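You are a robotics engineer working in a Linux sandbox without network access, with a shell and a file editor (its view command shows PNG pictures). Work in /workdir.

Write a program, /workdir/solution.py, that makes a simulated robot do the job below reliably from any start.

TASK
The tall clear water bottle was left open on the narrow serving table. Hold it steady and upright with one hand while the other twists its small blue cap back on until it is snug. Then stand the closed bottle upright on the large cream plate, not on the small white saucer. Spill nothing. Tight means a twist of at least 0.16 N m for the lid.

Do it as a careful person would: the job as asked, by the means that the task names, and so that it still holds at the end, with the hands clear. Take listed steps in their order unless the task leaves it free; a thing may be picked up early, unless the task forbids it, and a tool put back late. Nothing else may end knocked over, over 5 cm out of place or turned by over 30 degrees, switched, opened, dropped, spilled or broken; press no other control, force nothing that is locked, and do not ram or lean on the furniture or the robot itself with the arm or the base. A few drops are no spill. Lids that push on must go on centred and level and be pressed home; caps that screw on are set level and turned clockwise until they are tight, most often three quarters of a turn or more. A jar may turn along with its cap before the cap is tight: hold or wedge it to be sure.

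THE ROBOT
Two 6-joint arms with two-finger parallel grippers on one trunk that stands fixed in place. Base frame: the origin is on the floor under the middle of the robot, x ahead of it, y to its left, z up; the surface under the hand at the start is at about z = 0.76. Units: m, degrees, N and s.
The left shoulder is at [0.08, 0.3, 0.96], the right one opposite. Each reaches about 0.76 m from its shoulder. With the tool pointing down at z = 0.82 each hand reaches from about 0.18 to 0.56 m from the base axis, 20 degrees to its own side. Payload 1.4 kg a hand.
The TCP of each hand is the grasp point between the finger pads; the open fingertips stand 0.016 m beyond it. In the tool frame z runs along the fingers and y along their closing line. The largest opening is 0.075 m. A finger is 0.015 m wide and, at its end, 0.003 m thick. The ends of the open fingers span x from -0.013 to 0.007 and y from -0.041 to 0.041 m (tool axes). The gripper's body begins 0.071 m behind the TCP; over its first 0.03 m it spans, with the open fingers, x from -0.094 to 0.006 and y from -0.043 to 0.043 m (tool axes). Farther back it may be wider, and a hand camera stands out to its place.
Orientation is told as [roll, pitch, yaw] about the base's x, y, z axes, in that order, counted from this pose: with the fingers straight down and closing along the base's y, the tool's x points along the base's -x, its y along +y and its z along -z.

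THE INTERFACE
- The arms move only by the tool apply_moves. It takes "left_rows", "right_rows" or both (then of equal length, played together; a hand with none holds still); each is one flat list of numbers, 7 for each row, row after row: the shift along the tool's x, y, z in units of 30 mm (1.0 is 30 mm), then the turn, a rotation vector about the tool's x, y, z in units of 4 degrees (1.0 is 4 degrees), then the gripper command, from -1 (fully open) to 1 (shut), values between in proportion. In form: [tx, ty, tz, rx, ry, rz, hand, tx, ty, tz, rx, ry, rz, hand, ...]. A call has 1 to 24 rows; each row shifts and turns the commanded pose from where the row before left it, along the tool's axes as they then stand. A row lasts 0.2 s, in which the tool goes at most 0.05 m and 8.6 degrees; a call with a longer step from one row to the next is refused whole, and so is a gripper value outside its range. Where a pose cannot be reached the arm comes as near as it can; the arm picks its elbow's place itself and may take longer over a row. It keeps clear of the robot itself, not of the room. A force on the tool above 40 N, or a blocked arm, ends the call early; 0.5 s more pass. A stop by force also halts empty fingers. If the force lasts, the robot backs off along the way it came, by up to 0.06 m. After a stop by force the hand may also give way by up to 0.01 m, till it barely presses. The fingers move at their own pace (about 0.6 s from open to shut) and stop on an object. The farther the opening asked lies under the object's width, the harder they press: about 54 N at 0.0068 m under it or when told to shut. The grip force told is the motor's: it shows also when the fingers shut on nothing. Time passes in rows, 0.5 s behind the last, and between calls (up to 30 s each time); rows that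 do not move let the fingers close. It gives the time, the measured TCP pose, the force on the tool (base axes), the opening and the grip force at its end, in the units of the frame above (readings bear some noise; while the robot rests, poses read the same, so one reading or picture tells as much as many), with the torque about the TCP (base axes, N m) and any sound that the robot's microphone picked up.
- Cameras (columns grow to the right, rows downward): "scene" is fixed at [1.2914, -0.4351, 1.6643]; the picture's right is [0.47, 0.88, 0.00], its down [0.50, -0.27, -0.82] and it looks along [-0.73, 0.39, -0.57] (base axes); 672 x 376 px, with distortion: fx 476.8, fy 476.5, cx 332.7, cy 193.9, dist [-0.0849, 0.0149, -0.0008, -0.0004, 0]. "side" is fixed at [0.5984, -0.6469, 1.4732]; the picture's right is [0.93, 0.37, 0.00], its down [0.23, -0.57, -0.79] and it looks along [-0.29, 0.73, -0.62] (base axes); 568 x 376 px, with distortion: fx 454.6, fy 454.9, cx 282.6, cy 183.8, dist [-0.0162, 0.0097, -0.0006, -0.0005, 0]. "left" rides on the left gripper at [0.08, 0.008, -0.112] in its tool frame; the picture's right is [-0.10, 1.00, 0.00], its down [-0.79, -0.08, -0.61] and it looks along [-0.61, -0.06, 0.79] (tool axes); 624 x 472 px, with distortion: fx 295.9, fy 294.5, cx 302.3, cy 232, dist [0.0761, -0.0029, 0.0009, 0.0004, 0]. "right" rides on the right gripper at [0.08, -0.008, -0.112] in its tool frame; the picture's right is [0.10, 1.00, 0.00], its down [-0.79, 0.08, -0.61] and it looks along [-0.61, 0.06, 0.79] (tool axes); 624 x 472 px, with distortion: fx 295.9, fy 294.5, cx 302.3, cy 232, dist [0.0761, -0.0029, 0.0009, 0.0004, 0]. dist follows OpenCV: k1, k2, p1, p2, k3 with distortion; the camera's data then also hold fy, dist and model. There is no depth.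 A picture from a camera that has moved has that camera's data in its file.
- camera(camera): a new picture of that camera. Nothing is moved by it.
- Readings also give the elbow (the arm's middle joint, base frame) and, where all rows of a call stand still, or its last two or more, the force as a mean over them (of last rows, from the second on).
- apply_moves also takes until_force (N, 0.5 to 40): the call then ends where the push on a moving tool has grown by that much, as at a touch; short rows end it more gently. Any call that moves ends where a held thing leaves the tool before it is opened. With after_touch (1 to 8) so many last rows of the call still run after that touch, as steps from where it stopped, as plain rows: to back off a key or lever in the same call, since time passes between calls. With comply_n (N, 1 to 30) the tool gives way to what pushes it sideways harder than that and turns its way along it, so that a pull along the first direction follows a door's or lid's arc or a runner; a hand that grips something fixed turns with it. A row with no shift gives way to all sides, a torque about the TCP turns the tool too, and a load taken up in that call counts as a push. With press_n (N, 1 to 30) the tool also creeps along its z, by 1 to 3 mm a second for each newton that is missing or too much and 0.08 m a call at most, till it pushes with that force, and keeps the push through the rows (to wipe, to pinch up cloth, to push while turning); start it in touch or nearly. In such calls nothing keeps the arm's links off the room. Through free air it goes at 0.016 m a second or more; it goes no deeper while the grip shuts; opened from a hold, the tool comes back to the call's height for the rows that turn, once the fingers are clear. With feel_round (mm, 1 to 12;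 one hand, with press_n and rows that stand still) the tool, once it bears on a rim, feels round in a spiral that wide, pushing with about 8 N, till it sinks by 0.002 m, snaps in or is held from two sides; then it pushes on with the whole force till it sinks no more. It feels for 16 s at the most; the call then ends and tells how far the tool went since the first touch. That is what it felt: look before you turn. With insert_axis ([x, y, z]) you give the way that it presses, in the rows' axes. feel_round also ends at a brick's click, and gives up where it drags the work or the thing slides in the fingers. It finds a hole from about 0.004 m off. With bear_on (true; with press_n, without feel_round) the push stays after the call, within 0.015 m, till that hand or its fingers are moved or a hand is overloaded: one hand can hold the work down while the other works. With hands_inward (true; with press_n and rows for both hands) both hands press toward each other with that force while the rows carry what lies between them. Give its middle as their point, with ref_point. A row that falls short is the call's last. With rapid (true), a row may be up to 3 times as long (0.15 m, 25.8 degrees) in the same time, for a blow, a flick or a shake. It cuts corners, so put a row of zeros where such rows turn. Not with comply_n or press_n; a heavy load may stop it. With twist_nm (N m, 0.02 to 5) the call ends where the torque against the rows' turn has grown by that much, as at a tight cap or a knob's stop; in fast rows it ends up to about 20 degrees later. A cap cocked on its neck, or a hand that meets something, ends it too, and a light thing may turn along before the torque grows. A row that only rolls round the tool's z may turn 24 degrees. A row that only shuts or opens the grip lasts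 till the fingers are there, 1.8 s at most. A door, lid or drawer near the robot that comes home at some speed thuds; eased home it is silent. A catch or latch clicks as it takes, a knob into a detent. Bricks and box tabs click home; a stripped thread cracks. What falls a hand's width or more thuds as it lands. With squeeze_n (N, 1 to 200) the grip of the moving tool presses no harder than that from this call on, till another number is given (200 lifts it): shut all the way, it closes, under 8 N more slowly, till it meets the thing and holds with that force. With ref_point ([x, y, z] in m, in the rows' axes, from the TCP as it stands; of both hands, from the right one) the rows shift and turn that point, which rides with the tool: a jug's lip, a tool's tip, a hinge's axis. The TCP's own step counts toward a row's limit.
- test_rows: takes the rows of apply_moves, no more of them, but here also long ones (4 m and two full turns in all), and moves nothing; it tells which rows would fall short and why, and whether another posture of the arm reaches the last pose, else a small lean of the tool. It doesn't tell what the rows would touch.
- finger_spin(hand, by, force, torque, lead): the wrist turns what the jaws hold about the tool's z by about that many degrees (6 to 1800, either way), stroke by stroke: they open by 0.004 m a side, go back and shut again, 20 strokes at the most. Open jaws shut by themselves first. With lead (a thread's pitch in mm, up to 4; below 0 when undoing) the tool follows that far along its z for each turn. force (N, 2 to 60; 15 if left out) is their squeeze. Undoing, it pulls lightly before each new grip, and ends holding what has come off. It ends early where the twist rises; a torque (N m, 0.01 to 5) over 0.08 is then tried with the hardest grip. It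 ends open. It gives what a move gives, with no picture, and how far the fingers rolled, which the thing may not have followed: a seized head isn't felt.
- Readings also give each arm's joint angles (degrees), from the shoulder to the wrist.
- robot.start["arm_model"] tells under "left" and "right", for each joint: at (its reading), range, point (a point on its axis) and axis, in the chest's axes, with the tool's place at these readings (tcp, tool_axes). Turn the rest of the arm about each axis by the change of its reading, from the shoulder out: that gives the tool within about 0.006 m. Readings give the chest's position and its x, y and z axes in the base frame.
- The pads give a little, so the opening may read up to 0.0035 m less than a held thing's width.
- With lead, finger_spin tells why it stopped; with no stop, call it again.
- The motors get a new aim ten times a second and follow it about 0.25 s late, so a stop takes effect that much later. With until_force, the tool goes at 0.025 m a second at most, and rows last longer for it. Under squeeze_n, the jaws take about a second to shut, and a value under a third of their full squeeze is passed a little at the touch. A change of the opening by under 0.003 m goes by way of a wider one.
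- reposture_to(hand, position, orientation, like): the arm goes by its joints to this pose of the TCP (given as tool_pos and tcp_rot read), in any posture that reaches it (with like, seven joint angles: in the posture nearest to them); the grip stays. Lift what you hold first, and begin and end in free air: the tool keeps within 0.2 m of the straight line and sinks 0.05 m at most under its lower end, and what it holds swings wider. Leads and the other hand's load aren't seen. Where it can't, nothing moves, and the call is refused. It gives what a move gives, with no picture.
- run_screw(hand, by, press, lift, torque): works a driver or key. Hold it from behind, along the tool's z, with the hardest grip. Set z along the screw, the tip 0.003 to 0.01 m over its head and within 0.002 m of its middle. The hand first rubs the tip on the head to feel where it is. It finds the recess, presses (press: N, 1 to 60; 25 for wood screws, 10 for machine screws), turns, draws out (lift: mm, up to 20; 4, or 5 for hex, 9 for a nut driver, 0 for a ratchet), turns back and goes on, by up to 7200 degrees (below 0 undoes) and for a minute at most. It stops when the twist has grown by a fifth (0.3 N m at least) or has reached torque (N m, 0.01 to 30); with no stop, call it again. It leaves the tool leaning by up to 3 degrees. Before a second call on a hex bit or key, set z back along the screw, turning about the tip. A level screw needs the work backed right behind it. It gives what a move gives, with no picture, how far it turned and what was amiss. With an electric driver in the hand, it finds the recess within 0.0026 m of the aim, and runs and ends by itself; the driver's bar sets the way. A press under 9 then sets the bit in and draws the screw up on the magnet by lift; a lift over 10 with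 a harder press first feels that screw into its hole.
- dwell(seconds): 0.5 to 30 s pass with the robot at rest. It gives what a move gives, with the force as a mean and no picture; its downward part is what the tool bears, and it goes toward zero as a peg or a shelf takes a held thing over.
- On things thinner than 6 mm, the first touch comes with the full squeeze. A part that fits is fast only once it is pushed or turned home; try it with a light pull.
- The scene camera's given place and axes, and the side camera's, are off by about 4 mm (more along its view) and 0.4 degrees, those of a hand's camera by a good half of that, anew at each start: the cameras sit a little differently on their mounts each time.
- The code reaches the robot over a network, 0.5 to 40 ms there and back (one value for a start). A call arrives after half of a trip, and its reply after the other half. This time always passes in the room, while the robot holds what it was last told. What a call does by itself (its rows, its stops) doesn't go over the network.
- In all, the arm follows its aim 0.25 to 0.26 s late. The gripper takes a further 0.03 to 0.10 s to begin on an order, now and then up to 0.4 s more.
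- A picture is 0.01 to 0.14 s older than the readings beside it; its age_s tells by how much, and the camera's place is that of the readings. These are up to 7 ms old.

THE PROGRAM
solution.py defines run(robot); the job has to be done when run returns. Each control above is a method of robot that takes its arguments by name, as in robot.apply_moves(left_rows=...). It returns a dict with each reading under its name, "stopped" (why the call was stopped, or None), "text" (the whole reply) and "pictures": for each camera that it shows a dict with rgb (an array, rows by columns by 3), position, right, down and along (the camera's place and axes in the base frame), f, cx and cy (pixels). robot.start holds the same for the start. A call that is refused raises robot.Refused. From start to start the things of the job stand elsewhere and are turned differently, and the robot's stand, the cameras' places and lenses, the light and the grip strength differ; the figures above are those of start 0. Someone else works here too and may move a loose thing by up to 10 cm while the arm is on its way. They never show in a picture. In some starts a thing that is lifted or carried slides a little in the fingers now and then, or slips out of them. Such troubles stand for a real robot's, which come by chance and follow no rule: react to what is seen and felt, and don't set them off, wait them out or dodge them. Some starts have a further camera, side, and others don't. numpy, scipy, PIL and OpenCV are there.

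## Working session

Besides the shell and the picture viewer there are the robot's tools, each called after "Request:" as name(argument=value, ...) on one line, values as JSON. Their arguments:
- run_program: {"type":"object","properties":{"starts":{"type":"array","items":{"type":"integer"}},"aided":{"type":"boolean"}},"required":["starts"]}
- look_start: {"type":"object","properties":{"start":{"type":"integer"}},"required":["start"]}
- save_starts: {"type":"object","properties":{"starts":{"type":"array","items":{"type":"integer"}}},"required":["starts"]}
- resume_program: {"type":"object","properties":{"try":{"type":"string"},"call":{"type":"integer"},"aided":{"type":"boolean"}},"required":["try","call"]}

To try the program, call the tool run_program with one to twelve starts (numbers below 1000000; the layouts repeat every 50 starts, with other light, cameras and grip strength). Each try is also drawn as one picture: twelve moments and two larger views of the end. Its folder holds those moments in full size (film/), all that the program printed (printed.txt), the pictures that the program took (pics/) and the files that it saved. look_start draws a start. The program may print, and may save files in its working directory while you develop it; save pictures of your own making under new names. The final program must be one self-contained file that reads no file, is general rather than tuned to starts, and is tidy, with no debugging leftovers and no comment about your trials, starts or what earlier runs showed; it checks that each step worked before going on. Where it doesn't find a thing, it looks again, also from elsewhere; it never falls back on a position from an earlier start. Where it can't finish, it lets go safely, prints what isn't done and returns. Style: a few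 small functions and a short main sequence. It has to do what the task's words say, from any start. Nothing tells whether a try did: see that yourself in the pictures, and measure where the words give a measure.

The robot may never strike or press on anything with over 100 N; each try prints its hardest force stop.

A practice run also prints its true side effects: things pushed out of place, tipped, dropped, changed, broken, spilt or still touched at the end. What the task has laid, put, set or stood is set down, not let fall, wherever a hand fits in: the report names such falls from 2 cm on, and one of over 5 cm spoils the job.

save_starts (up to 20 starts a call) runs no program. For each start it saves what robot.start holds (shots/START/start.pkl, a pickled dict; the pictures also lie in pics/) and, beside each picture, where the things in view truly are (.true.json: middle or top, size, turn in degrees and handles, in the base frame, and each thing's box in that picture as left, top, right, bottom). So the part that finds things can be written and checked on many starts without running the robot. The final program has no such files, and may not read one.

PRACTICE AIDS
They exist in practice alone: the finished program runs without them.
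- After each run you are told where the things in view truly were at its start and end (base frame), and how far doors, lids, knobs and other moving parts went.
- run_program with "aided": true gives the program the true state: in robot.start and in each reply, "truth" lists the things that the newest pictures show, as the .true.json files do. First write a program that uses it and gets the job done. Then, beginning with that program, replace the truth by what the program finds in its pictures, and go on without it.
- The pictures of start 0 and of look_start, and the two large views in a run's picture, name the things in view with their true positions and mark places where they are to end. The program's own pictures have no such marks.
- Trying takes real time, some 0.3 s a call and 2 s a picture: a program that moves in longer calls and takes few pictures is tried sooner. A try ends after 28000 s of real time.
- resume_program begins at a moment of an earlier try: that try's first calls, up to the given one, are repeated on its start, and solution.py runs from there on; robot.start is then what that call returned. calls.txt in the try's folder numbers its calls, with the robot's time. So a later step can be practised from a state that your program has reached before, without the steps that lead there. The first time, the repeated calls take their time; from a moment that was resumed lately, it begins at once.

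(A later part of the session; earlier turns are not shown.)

View /workdir/dev/o.png

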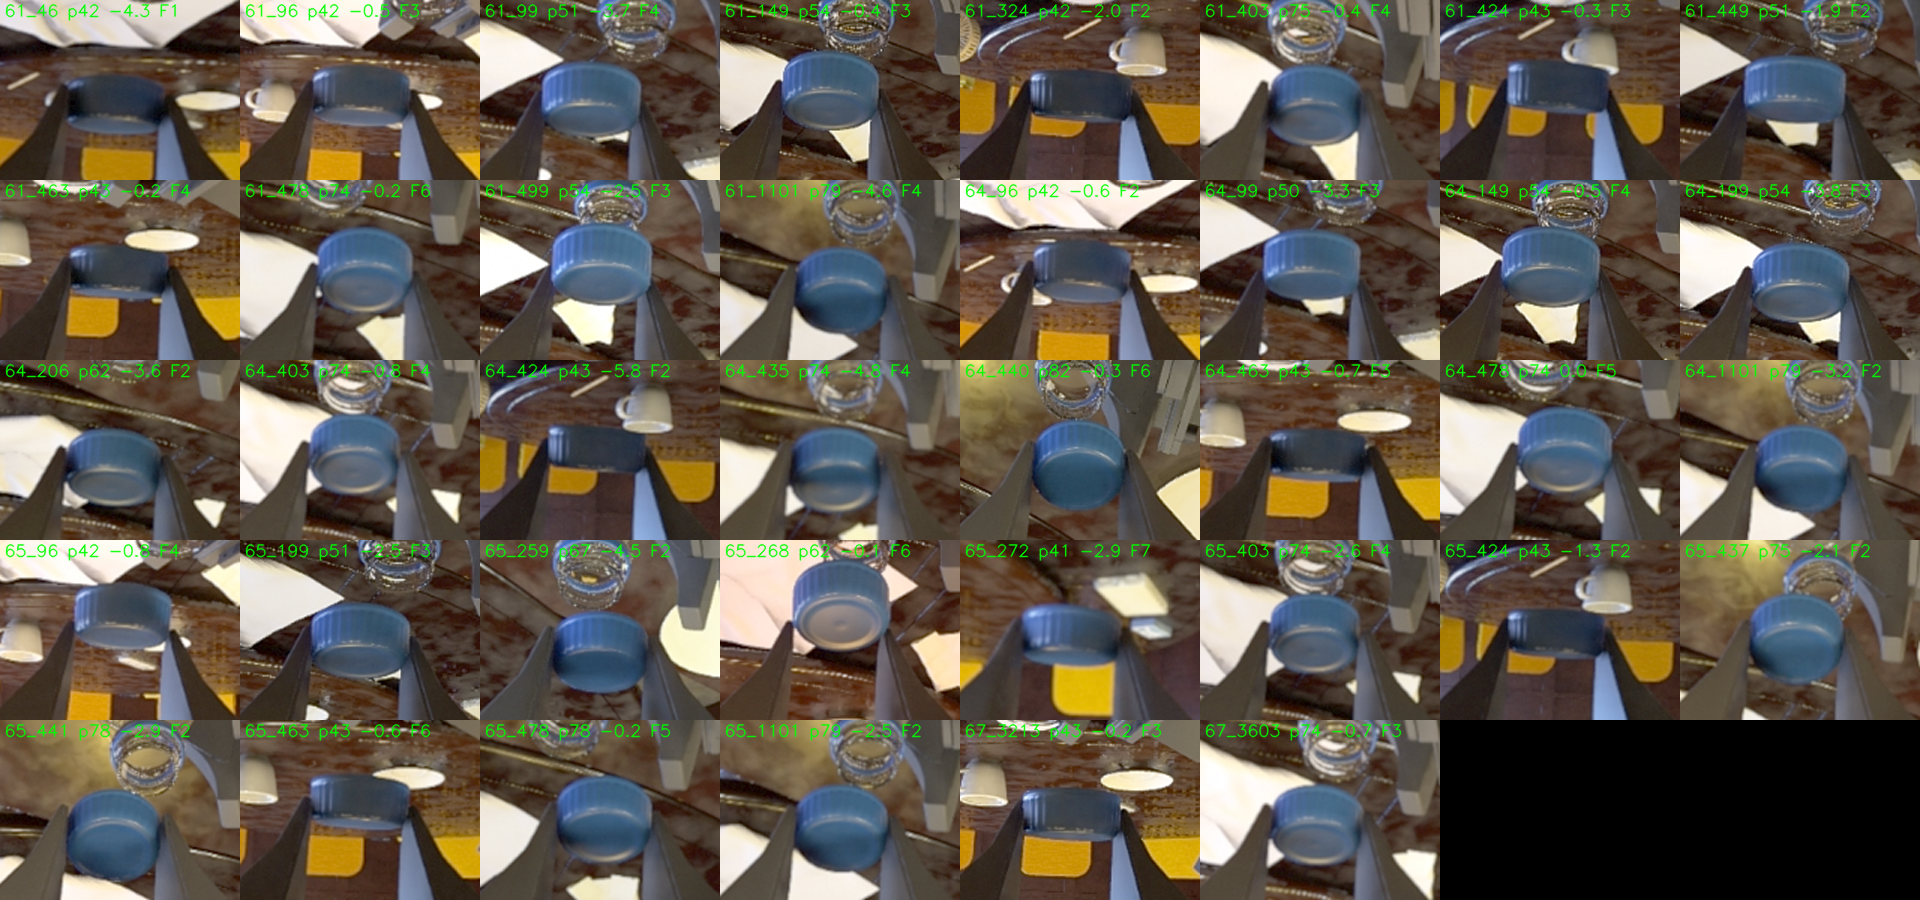

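```bash
cd /workdir/dev; ls; wc -l p0_head.py p1_arm.py p2_see.py p3_job.py; cat p0_head.py p1_arm.py
```

```text
a.txt
b.png
b.txt
bak1
bak2
bak3
bak4
bak5
bak6
bak7
bak8
base0.py
build.sh
caps.pkl
crop.py
dbg.py
e1.py
e10.py
e11.py
e2.py
e3.py
e4.py
e5.py
e6.py
e7.py
e8.py
e9.py
f1.py
final.sh
final_v1.py
final_v2.py
geo.py
grid.py
hover.pkl
kin.py
lib.py
m1.py
m2.py
mont.py
neck.pkl
neck2_A100.pkl
neck2_S3.pkl
neck_A100.pkl
neck_A25.pkl
neck_A50.pkl
neck_L1.pkl
neck_N0.5.pkl
neck_N1.pkl
neck_S3.pkl
neck_S6.pkl
o.png
o2.png
p0_head.py
p1_arm.py
p2_see.py
p3_job.py
p3_old.py
pm.py
rect.py
sc0.png
sc1.png
sc2.png
sd0.png
show.py
sight.pkl
sv0.pkl
sv1.pkl
t1.py
t10.py
t11.py
t12.py
t13.py
t14.py
t15.py
t16.py
t2.py
t20.py
t21.py
t22.py
t23.py
t24.py
t25.py
t26.py
t27.py
t28.py
t29.py
t3.py
t30.py
t31.py
t32.py
t33.py
t34.py
t35.py
t36.py
t37.py
t38.py
t39.py
t4.py
t40.py
t41.py
t42.py
t43.py
t44.py
t45.py
t46.py
t47.py
t48.py
t49.py
t5.py
t50.py
t51.py
t52.py
t53.py
t54.py
t55.py
t56.py
t57.py
t58.py
t59.py
t6.py
t60.py
t61.py
t62.py
t63.py
t64.py
t65.py
t66.py
t67.py
t68.py
t69.py
t7.py
t70.py
t70_0.pkl
t70_1.pkl
t71.py
t72.py
t73.py
t74.py
t75.py
t76.py
t76_0.pkl
t76_1.pkl
t77.py
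t78.py
t79.py
t79_0.pkl
t79_1.pkl
t8.py
t80.py
t81.py
t81_0.pkl
t81_1.pkl
t82.py
t83.py
t84.py
t9.py
v1.py
watch.pkl
x_confirm.py
x_force.py
x_hop.py
x_look.py
x_moved.py
x_off.py
x_side.py
x_test.py
x_tight.py
   57 p0_head.py
  132 p1_arm.py
  197 p2_see.py
  630 p3_job.py
 1016 total
"""Screw the cap onto the open water bottle, then stand the bottle on the large plate."""
from contextlib import suppress
from functools import lru_cache

import cv2
import numpy as np
from scipy.optimize import least_squares
from scipy.spatial.transform import Rotation

UP = np.array([0.0, 0.0, 1.0])
TOOL_DOWN = np.diag([-1.0, 1.0, -1.0])
TABLE = 0.76
JOINT_STIFFNESS = np.array([80, 80, 80, 10, 10, 10])


class Trouble(Exception):
    """A step that did not work."""


# ---------------------------------------------------------------- geometry

def unit(v):
    return v / (np.linalg.norm(v, axis=-1, keepdims=True) + 1e-12)


def turn(degrees):
    return Rotation.from_rotvec(np.radians(degrees)).as_matrix()


def angles(matrix):
    return np.degrees(Rotation.from_matrix(matrix).as_rotvec())


def facing(yaw, pitch):
    """Tool axes with the fingers heading along yaw and pointing pitch degrees below level."""
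    return turn(yaw * UP) @ turn([0, pitch - 90, 0]) @ TOOL_DOWN


def yaw_of(rot):
    return float(np.degrees(np.arctan2(-rot[0, 1], rot[1, 1])))


def pitch_of(rot):
    return float(np.degrees(np.arctan2(-rot[2, 2], -rot[2, 0])))


def heading(yaw):
    return turn(yaw * UP)[:, 0]


def at_height(p, z):
    return np.array([p[0], p[1], z])


def apart(a, b):
    return float(np.hypot(a[0] - b[0], a[1] - b[1]))


# ---------------------------------------------------------------- moving

class Arm:
    """One arm: keeps track of its commanded pose and commands only what its joints can reach."""

    def __init__(self, robot, name):
        self.robot, self.name, self.grip, self.load = robot, name, -1.0, 0.0
        self.first_height, self.grip_height, self.slips, self.missed_grips = 0.0, 0.0, 0, 0
        self.pitch, self.picked_at, self.table, self.slant = 90, None, TABLE, 0.0
        model, chest = robot.start["arm_model"][name], np.array(robot.start["chest position"])
        joints = [i for i, axis in enumerate(model["axis"]) if any(axis)]
        self.zero, limits, points, axes = (np.array(model[key], float)[joints] for key in ("at", "range", "point", "axis"))
        self.limits = np.array([limits[:, 0] + [3, 3, 36, 3, 3, 3], limits[:, 1] - 3])
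        self.points, self.axes = points + chest, unit(axes)
        self.tcp_zero = model["tcp"] + chest
        self.rot_zero = Rotation.from_matrix(np.transpose(model["tool_axes"])).as_matrix()
        self.base = at_height(self.points[0], 0)
        self.read(robot.start)
        self.aim, self.aim_rot = self.goal, self.goal_rot = self.pos, self.rot

    def read(self, reply):
        self.pos = np.array(reply[self.name + "_tool_pos"])
        self.rot = Rotation.from_euler("xyz", reply[self.name + "_tcp_rot"], degrees=True).as_matrix() @ TOOL_DOWN
        self.gap = reply[self.name + "_finger_gap"]
        self.force, self.moment = np.array(reply[self.name + "_wrist_force"]), np.array(reply[self.name + "_moment"])

    def bearing(self, p):
        return float(np.degrees(np.arctan2(p[1] - self.base[1], p[0] - self.base[0])))

    def polar(self, radius, yaw, z):
        return self.base + radius * heading(yaw) + z * UP

    def chain(self, joints):
        """Tool position, tool axes and Jacobian at these joint angles."""
        rot, shift, points, axes = np.eye(3), np.zeros(3), [], []
        for point, axis, step in zip(self.points, self.axes, turn(self.axes * (joints - self.zero)[:, None])):
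            points.append(rot @ point + shift)
            axes.append(rot @ axis)
            rot, shift = rot @ step, shift + rot @ (point - step @ point)
        tcp = rot @ self.tcp_zero + shift
        return tcp, rot @ self.rot_zero, np.c_[np.cross(axes, tcp - np.array(points)), axes].T

    def posture(self, pos, rot):
        """The joint angles that come nearest to a pose, and by how much (m) they miss it."""
        weights = np.array([1, 1, 1, 0.3, 0.3, 0.3])

        def miss(joints):
            reached, reached_rot, _ = self.chain(joints)
            return weights * np.r_[reached - pos, np.radians(angles(reached_rot @ rot.T))]

        swing = self.zero[0] + self.axes[0, 2] * (self.bearing(pos) - self.bearing(self.tcp_zero))
        fit = least_squares(miss, np.clip([swing, 35, 105, 0, 90, 0], *self.limits), bounds=self.limits, max_nfev=30,
                            jac=lambda joints: np.radians(weights[:, None] * self.chain(joints)[2]), gtol=1e-10)
        return fit.x, np.linalg.norm(fit.fun)

    def reaches(self, pos, rot, spare=4):
        joints, miss = self.posture(pos, rot)
        return miss < 0.001 and (np.abs(self.limits - joints) > spare).all()

    def play(self, poses, **options):
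        """Command a list of poses, one a row. Returns why the robot stopped early, or None."""
        for first in range(0, len(poses), 24):
            rows, aim, aim_rot = [], self.aim, self.aim_rot
            for pos, rot in poses[first:first + 24]:
                pos, rot, _ = self.chain(self.posture(pos, rot)[0])
                rows += [*(aim_rot.T @ (pos - aim) / 0.03), *(angles(aim_rot.T @ rot) / 4), self.grip]
                aim, aim_rot = pos, rot
            reply = self.robot.apply_moves(**{self.name + "_rows": [float(v) for v in rows]}, **options)
            self.read(reply)
            if "passed its limit" in reply["text"] and reply[self.name + "_joint angles"][3] < 48:
                self.limits[0, 2] = min(self.limits[0, 2] + 4, 50)  # with the elbow near straight, friction reads as force
            if reply["stopped"] or "out of reach" in reply["text"]:
                self.aim, self.aim_rot = self.pos, self.rot
                return reply["stopped"]
            self.aim, self.aim_rot = aim, aim_rot
        return None

    def arc(self, pos, rot, to_pos, to_rot):
        """The way between two poses round the arm's base: its length, its turn and the pose at a share of it."""
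        begin, end = (np.array([apart(p, self.base), self.bearing(p), p[2]]) for p in (pos, to_pos))
        swing = end[1] - begin[1]
        twist = angles(rot.T @ turn(-swing * UP) @ to_rot)
        return (np.linalg.norm((end - begin) * [1, np.radians(max(begin[0], end[0])), 1]),
                np.linalg.norm(rot @ twist + swing * UP),
                lambda share: (self.polar(*(begin + share * (end - begin))), turn(share * swing * UP) @ rot @ turn(share * twist)))

    def glide(self, pos, rot, speed=0.15, **options):
        """Ease the commanded pose to a new one."""
        length, degrees, along = self.arc(self.aim, self.aim_rot, pos, rot)
        count = int(1 + 1.5 * max(length / speed / 0.2, degrees / 7))
        t = np.arange(1, count + 1) / count
        return self.play([along(share) for share in t * t * (3 - 2 * t)], **options)

    def braced(self, pos, rot, load):
        """What to command so that the soft joints, giving way under a load (N), bring the tool to a pose."""
        jacobian = self.chain(self.posture(pos, rot)[0])[2]
        sag = jacobian @ (jacobian[2] * load / JOINT_STIFFNESS)
        return pos + sag[:3], turn(np.degrees(sag[3:])) @ rot

    def bear(self, poses, load):
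        """Go through poses with a load in the hand: pull a little harder than it needs, then leave a part of it to friction."""
        rows = [(self.aim, self.aim_rot)]
        for pos, rot in poses:
            length, _, along = self.arc(*rows[-1], *self.braced(pos, rot, 1.25 * load))
            rows += [along(share) for share in np.linspace(0, 1, int(length / 0.035) + 4)[1:]]
        self.goal, self.goal_rot, self.load = pos, rot, load
        return self.play(rows[1:] + [rows[-1], self.braced(pos, rot, 0.75 * load)])

    def move(self, pos, rot=None, **options):
        self.goal, self.goal_rot = pos, self.goal_rot if rot is None else rot
        if stop := self.glide(self.goal, self.goal_rot, **options):
            raise Trouble(stop)

    def reach(self, pos, rot=None, **options):
        """Go to a pose in free air and work off what friction has left of the way."""
        self.move(pos, rot, **options)
        for _ in range(3):
            shift, twist = pos - self.pos, angles(self.goal_rot @ self.rot.T)
            if np.linalg.norm(shift) < 0.0012 and np.linalg.norm(twist) < 0.7:
                break
            self.glide(self.aim + 0.8 * shift, turn(0.7 * twist) @ self.aim_rot)
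        if np.linalg.norm(pos - self.pos) > 0.012:
            raise Trouble(f"the {self.name} hand did not get to its place")

    def fingers(self, grip, **options):
        self.grip = grip
        self.play([(self.aim, self.aim_rot)], **options)

    def look(self):
        return View(self.robot.camera(camera=self.name)["pictures"][self.name])
```

```bash
cd /workdir/dev; cat p2_see.py
```

```text
# ---------------------------------------------------------------- seeing
# A pose is (x, y, z, lean_x, lean_y): the foot of a round thing and the slant of its axis.
# Pixels and picture directions are complex numbers, column + 1j * row.

class View:
    """A picture, with the means to score how well the outlines of round things lie on its edges."""

    def __init__(self, picture, doubt=0.025):
        self.lens, self.doubt = picture, doubt
        self.origin = np.array(picture["position"], float)
        self.axes = np.array([picture[key] for key in ("right", "down", "along")], float)
        rgb = picture["rgb"].astype(np.float32)
        log, root = np.log(rgb + 15), np.sqrt(rgb + 5) / 3
        self.layers = {"light": log.mean(2), "blue": log[..., 2] - log[..., 0], "tint": root[..., 2] - root[..., 0]}

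    def table_poses(self):
        """Upright poses on the table within the arms' range, about three pixels apart."""
        lens = self.lens
        rows, columns = np.mgrid[0:lens["rgb"].shape[0]:3, 0:lens["rgb"].shape[1]:3].reshape(2, -1)
        rays = np.c_[(columns - lens["cx"]) / lens["f"], (rows - lens["cy"]) / lens["fy"], np.ones(len(rows))] @ self.axes
        rays = rays[rays[:, 2] < -0.1]
        feet = self.origin + rays * (TABLE - self.origin[2]) / rays[:, 2:]
        feet = feet[(feet[:, 0] > -0.1) & (np.hypot(feet[:, 0], abs(feet[:, 1]) - 0.3) < 0.85)][:30000]
        return np.c_[feet, np.zeros((len(feet), 2))]

    def lathe(self, poses, radius, height, angle):
        """Pixels of points on round things; angle 0 faces the camera and rising angles run anticlockwise."""
        foot, axis = poses[:, :3] - self.origin, axis_of(poses)
        side = unit(np.cross(foot, axis))
        frame = np.float32(np.stack([foot, axis, np.cross(side, axis), side]) @ self.axes.T).transpose(0, 2, 1)[..., None]
        radius, height, angle = np.float32(radius), np.float32(height), np.float32(np.radians(angle))
        x, y, depth = frame[0] + height * frame[1] + radius * np.cos(angle) * frame[2] + radius * np.sin(angle) * frame[3]
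        x, y, lens = x / np.maximum(depth, 1e-3), y / np.maximum(depth, 1e-3), self.lens
        square = np.minimum(x * x + y * y, 2)
        bend = 1 + square * (float(lens["dist"][0]) + square * float(lens["dist"][1]))
        return x * bend * float(lens["f"]) + float(lens["cx"]) + 1j * (y * bend * float(lens["fy"]) + float(lens["cy"]))

    def flanks(self, poses, low, high, count=6):
        """Pixels of the two silhouette lines of a cone, given by (radius, height) at its ends."""
        radius, height = np.linspace(low, high, count).T
        away = self.origin - poses[:, None, :3]
        taper = (high[0] - low[0]) / (high[1] - low[1])
        cosine = (radius + taper * (away[..., 2] - height)) / np.hypot(away[..., 0], away[..., 1])
        angle = np.degrees(np.arccos(np.clip(cosine, -0.9, 0.9)))
        return self.lathe(poses, radius, height, angle), self.lathe(poses, radius, height, -angle)[:, ::-1]

    def mean(self, pixels, layer):
        return sample(self.layers[layer], pixels).mean(1)

    @lru_cache(16)
    def edges(self, layer, blur, power, faint):
        image = cv2.GaussianBlur(self.layers[layer], (0, 0), 0.8)
        slope = (cv2.Sobel(image, -1, 1, 0) + 1j * cv2.Sobel(image, -1, 0, 1)) / 8
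        field = (slope / np.hypot(abs(slope), faint)) ** power
        return cv2.GaussianBlur(np.dstack([field.real, field.imag]), (0, 0), blur)

    def match(self, curves, layer, blur, signed=True, faint=0.04):
        """-1..1 for each curve: how far the layer has an edge along it (if signed: rising to its left)."""
        power, step = 1 if signed else 2, np.diff(curves)
        field = sample(self.edges(layer, blur, power, faint), curves[:, 1:] - step / 2)
        normal = (-1j * step / (abs(step) + 1e-9)) ** power
        return (field[..., 0] * normal.real + field[..., 1] * normal.imag).mean(1)


def sample(image, pixels):
    return cv2.remap(image, np.float32(pixels.real), np.float32(pixels.imag), cv2.INTER_LINEAR)


def axis_of(pose):
    return unit(np.concatenate([pose[..., 3:5], np.ones_like(pose[..., :1])], -1))


NEAR_ARC = np.linspace(-65, 65, 8)
BODY = [((0.0304, 0.01), (0.0304, 0.058)), ((0.0315, 0.062), (0.0315, 0.13)), ((0.029, 0.14), (0.014, 0.18))]


def bottle_outline(view, poses, blur):
    return np.mean([view.match(line, "light", blur, signed=False) for cone in BODY for line in view.flanks(poses, *cone)], 0)


def bottle_from_afar(view, poses, blur):
    """The bottle's outline, with a pale label that has a blue lower border."""
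    low, high = (view.lathe(poses, 0.0315, height, NEAR_ARC) for height in (0.059, 0.1085))
    sides = sum(view.match(line, "light", blur) for line in view.flanks(poses, (0.0315, 0.07), (0.0315, 0.108), 4))
    label = sides - view.match(high, "light", blur) + view.match(low, "blue", blur)
    below, pale, above = (view.mean(view.lathe(poses, radius, height, NEAR_ARC[2:6]), "light")
                          for radius, height in ((0.03, 0.035), (0.0315, 0.092), (0.022, 0.16)))
    return (0.6 * bottle_outline(view, poses, blur) + 0.1 * label) * np.clip(0.7 + 2 * (pale - np.minimum(below, above)), 0.7, 1)


def bottle_close(view, poses, blur):
    """The bottle's outline and its label: a blue border, low at the back and high in front, and a blue line on top."""
    def border(height, blur):
        arc = view.lathe(poses, 0.0315, height, NEAR_ARC)
        return view.match(arc, "light", blur) - view.match(arc, "blue", blur)

    foot = view.match(view.lathe(poses, 0.0315, 0.061, NEAR_ARC), "blue", blur)
    inner = np.minimum(0.8 * border(0.064, blur).clip(0) + 1.2 * border(0.0775, max(blur, 2)).clip(0), 1.6)
    return 0.55 * bottle_outline(view, poses, blur) + 0.09 * (1.5 * foot + inner - border(0.108, blur))


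def cap_lying(view, poses, blur):
    """A blue disc: the near half of its lower rim, its sides and the far half of its upper rim."""
    angle = np.interp(range(25), [0, 8, 12, 20, 24], [-90, 90, 90, 270, 270])
    height = np.interp(range(25), [0, 8, 12, 20, 24], [0, 0, 0.013, 0.013, 0])
    outline = view.lathe(poses, 0.0155, height, angle)
    inside = view.mean(view.lathe(poses, 0.008, 0.008, np.arange(0, 360, 60)), "blue")
    return view.match(outline, "blue", blur, faint=0.08) * np.clip(0.7 + inside, 0, 1)


def drum(view, poses, blur, radius, low, high):
    """The near lower rim and the sides of a blue cylinder."""
    angle = np.r_[[-85] * 4, np.linspace(-75, 75, 13), [85] * 4]
    height = np.interp(range(len(angle)), [0, 3, 17, 20], [high, low, low, high])
    return view.match(view.lathe(poses, radius, height, angle), "tint", blur, faint=0.15)


def cap_held(view, poses, blur):
    return drum(view, poses, blur, 0.0155, 0, 0.009)


def neck_open(view, poses, blur):
    """The blue ring round the bottle's neck; the pose is that of the mouth above it."""
    inner = view.lathe(poses, 0.0144, -0.0123, np.linspace(-100, 100, 17))
    return (drum(view, poses, blur, 0.0157, -0.0159, -0.0123) - view.match(inner, "tint", blur, faint=0.15)) / 2


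def neck_capped(view, poses, blur):
    """The ring and the cap above it; the pose is that of the mouth."""
    return drum(view, poses, blur, 0.0157, -0.0159, 0.003)


def cap_on_rim(view, poses, blur):
    """The cap level with the mouth. In place of a slant the pose holds the cap's offset from the mouth, 1 mm a degree."""
    cap, offset = poses * [1, 1, 1, 0, 0], np.degrees(poses[:, 3:]) / 1000 @ np.eye(2, 5)
    return 0.4 * cap_held(view, cap, blur) + 0.6 * neck_open(view, cap - offset, blur)


def plate_lying(view, poses, blur):
    """A pale disc of the large plate's size."""
    return view.match(view.lathe(poses, 0.099, 0.02, np.linspace(0, 360, 33)), "light", blur, faint=0.08)


CLUTTER = {bottle_from_afar: 0.48, cap_lying: 0.66, plate_lying: 0.6}


def fit(view, thing, guess, sideways, along, up=0.0, lean=0.0, count=2000):
    """The best pose of a thing within the given distances (m) and lean (degrees) of a guess, and its score."""
    ahead = unit((guess[:3] - view.origin) * [1, 1, 0])
    across, lean = np.cross(UP, ahead), np.radians(lean)
    spread = np.zeros((5, 5))
    spread[:3, :3], spread[3:, 3:] = [sideways * across, along * ahead, up * UP], lean * np.eye(2)
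    random = np.random.default_rng(0)
    steps = random.uniform(-1, 1, (4 * count, 5))
    for stage, blur in enumerate((3, 2, 2, 1, 1, 1, 0.5, 0.5, 0.5)):
        scores = thing(view, guess + steps @ spread, blur)
        best = steps[np.argsort(-scores)[:max(count // 40 >> stage, 4)]]
        shape = np.r_[0.12 * 0.6 ** stage * np.eye(5), (best - best.mean(0)) / np.sqrt(4 * len(best))]
        steps = random.permutation(np.resize(best, (count, 5))) + random.normal(size=(count, len(shape))) @ shape
        steps = np.r_[best, steps.clip(-1.3, 1.3)]
    return guess + best[0] @ spread, float(scores.max())


@lru_cache(48)
def sightings(view, thing, most=3):
    """The likeliest places of a thing on the table in one view, as (foot, score)."""
    poses, found = view.table_poses(), []
    scores = thing(view, poses, 2) if len(poses) else []
    while len(poses) and len(found) < most:
        peak = poses[np.argmax(scores)]
        size = np.linalg.norm(peak[:3] - view.origin)
        pose, score = fit(view, thing, peak, 0.01 * size, 0.03 * size, 0.4 * view.doubt, 100 * view.doubt, count=200)
        found.append((pose[:3], score))
        others = np.linalg.norm(poses - peak, axis=1) > 0.05
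        poses, scores = poses[others], scores[others]
    return found


def locate(views, thing, near=None, hidden=0.0):
    """The place on the table that the views agree on best for a thing of which a share may be hidden, or None."""
    floor = CLUTTER[thing] * (1 - hidden)
    seen = [(foot, (score - floor) ** 2, view) for view in views for foot, score in sightings(view, thing)
            if score > floor and (near is None or apart(foot, near) < 0.17)]
    groups = [[max(close, key=lambda sight: sight[1]) for view in views
               if (close := [sight for sight in seen if sight[2] is view and apart(sight[0], foot) < 5 * view.doubt])]
              for foot, _, _ in seen]
    best = max(groups, key=lambda group: sum(vote for _, vote, _ in group), default=[])
    if sum(vote for _, vote, _ in best) < 0.03:
        return None
    weights = [vote / view.doubt ** 4 for _, vote, view in best]
    return at_height(np.average([foot for foot, _, _ in best], 0, weights), TABLE)


def fixed_views(robot):
    return [View(robot.camera(camera=name)["pictures"][name], doubt=0.012)
            for name in ("scene", "side") if name in robot.start["pictures"]]
```

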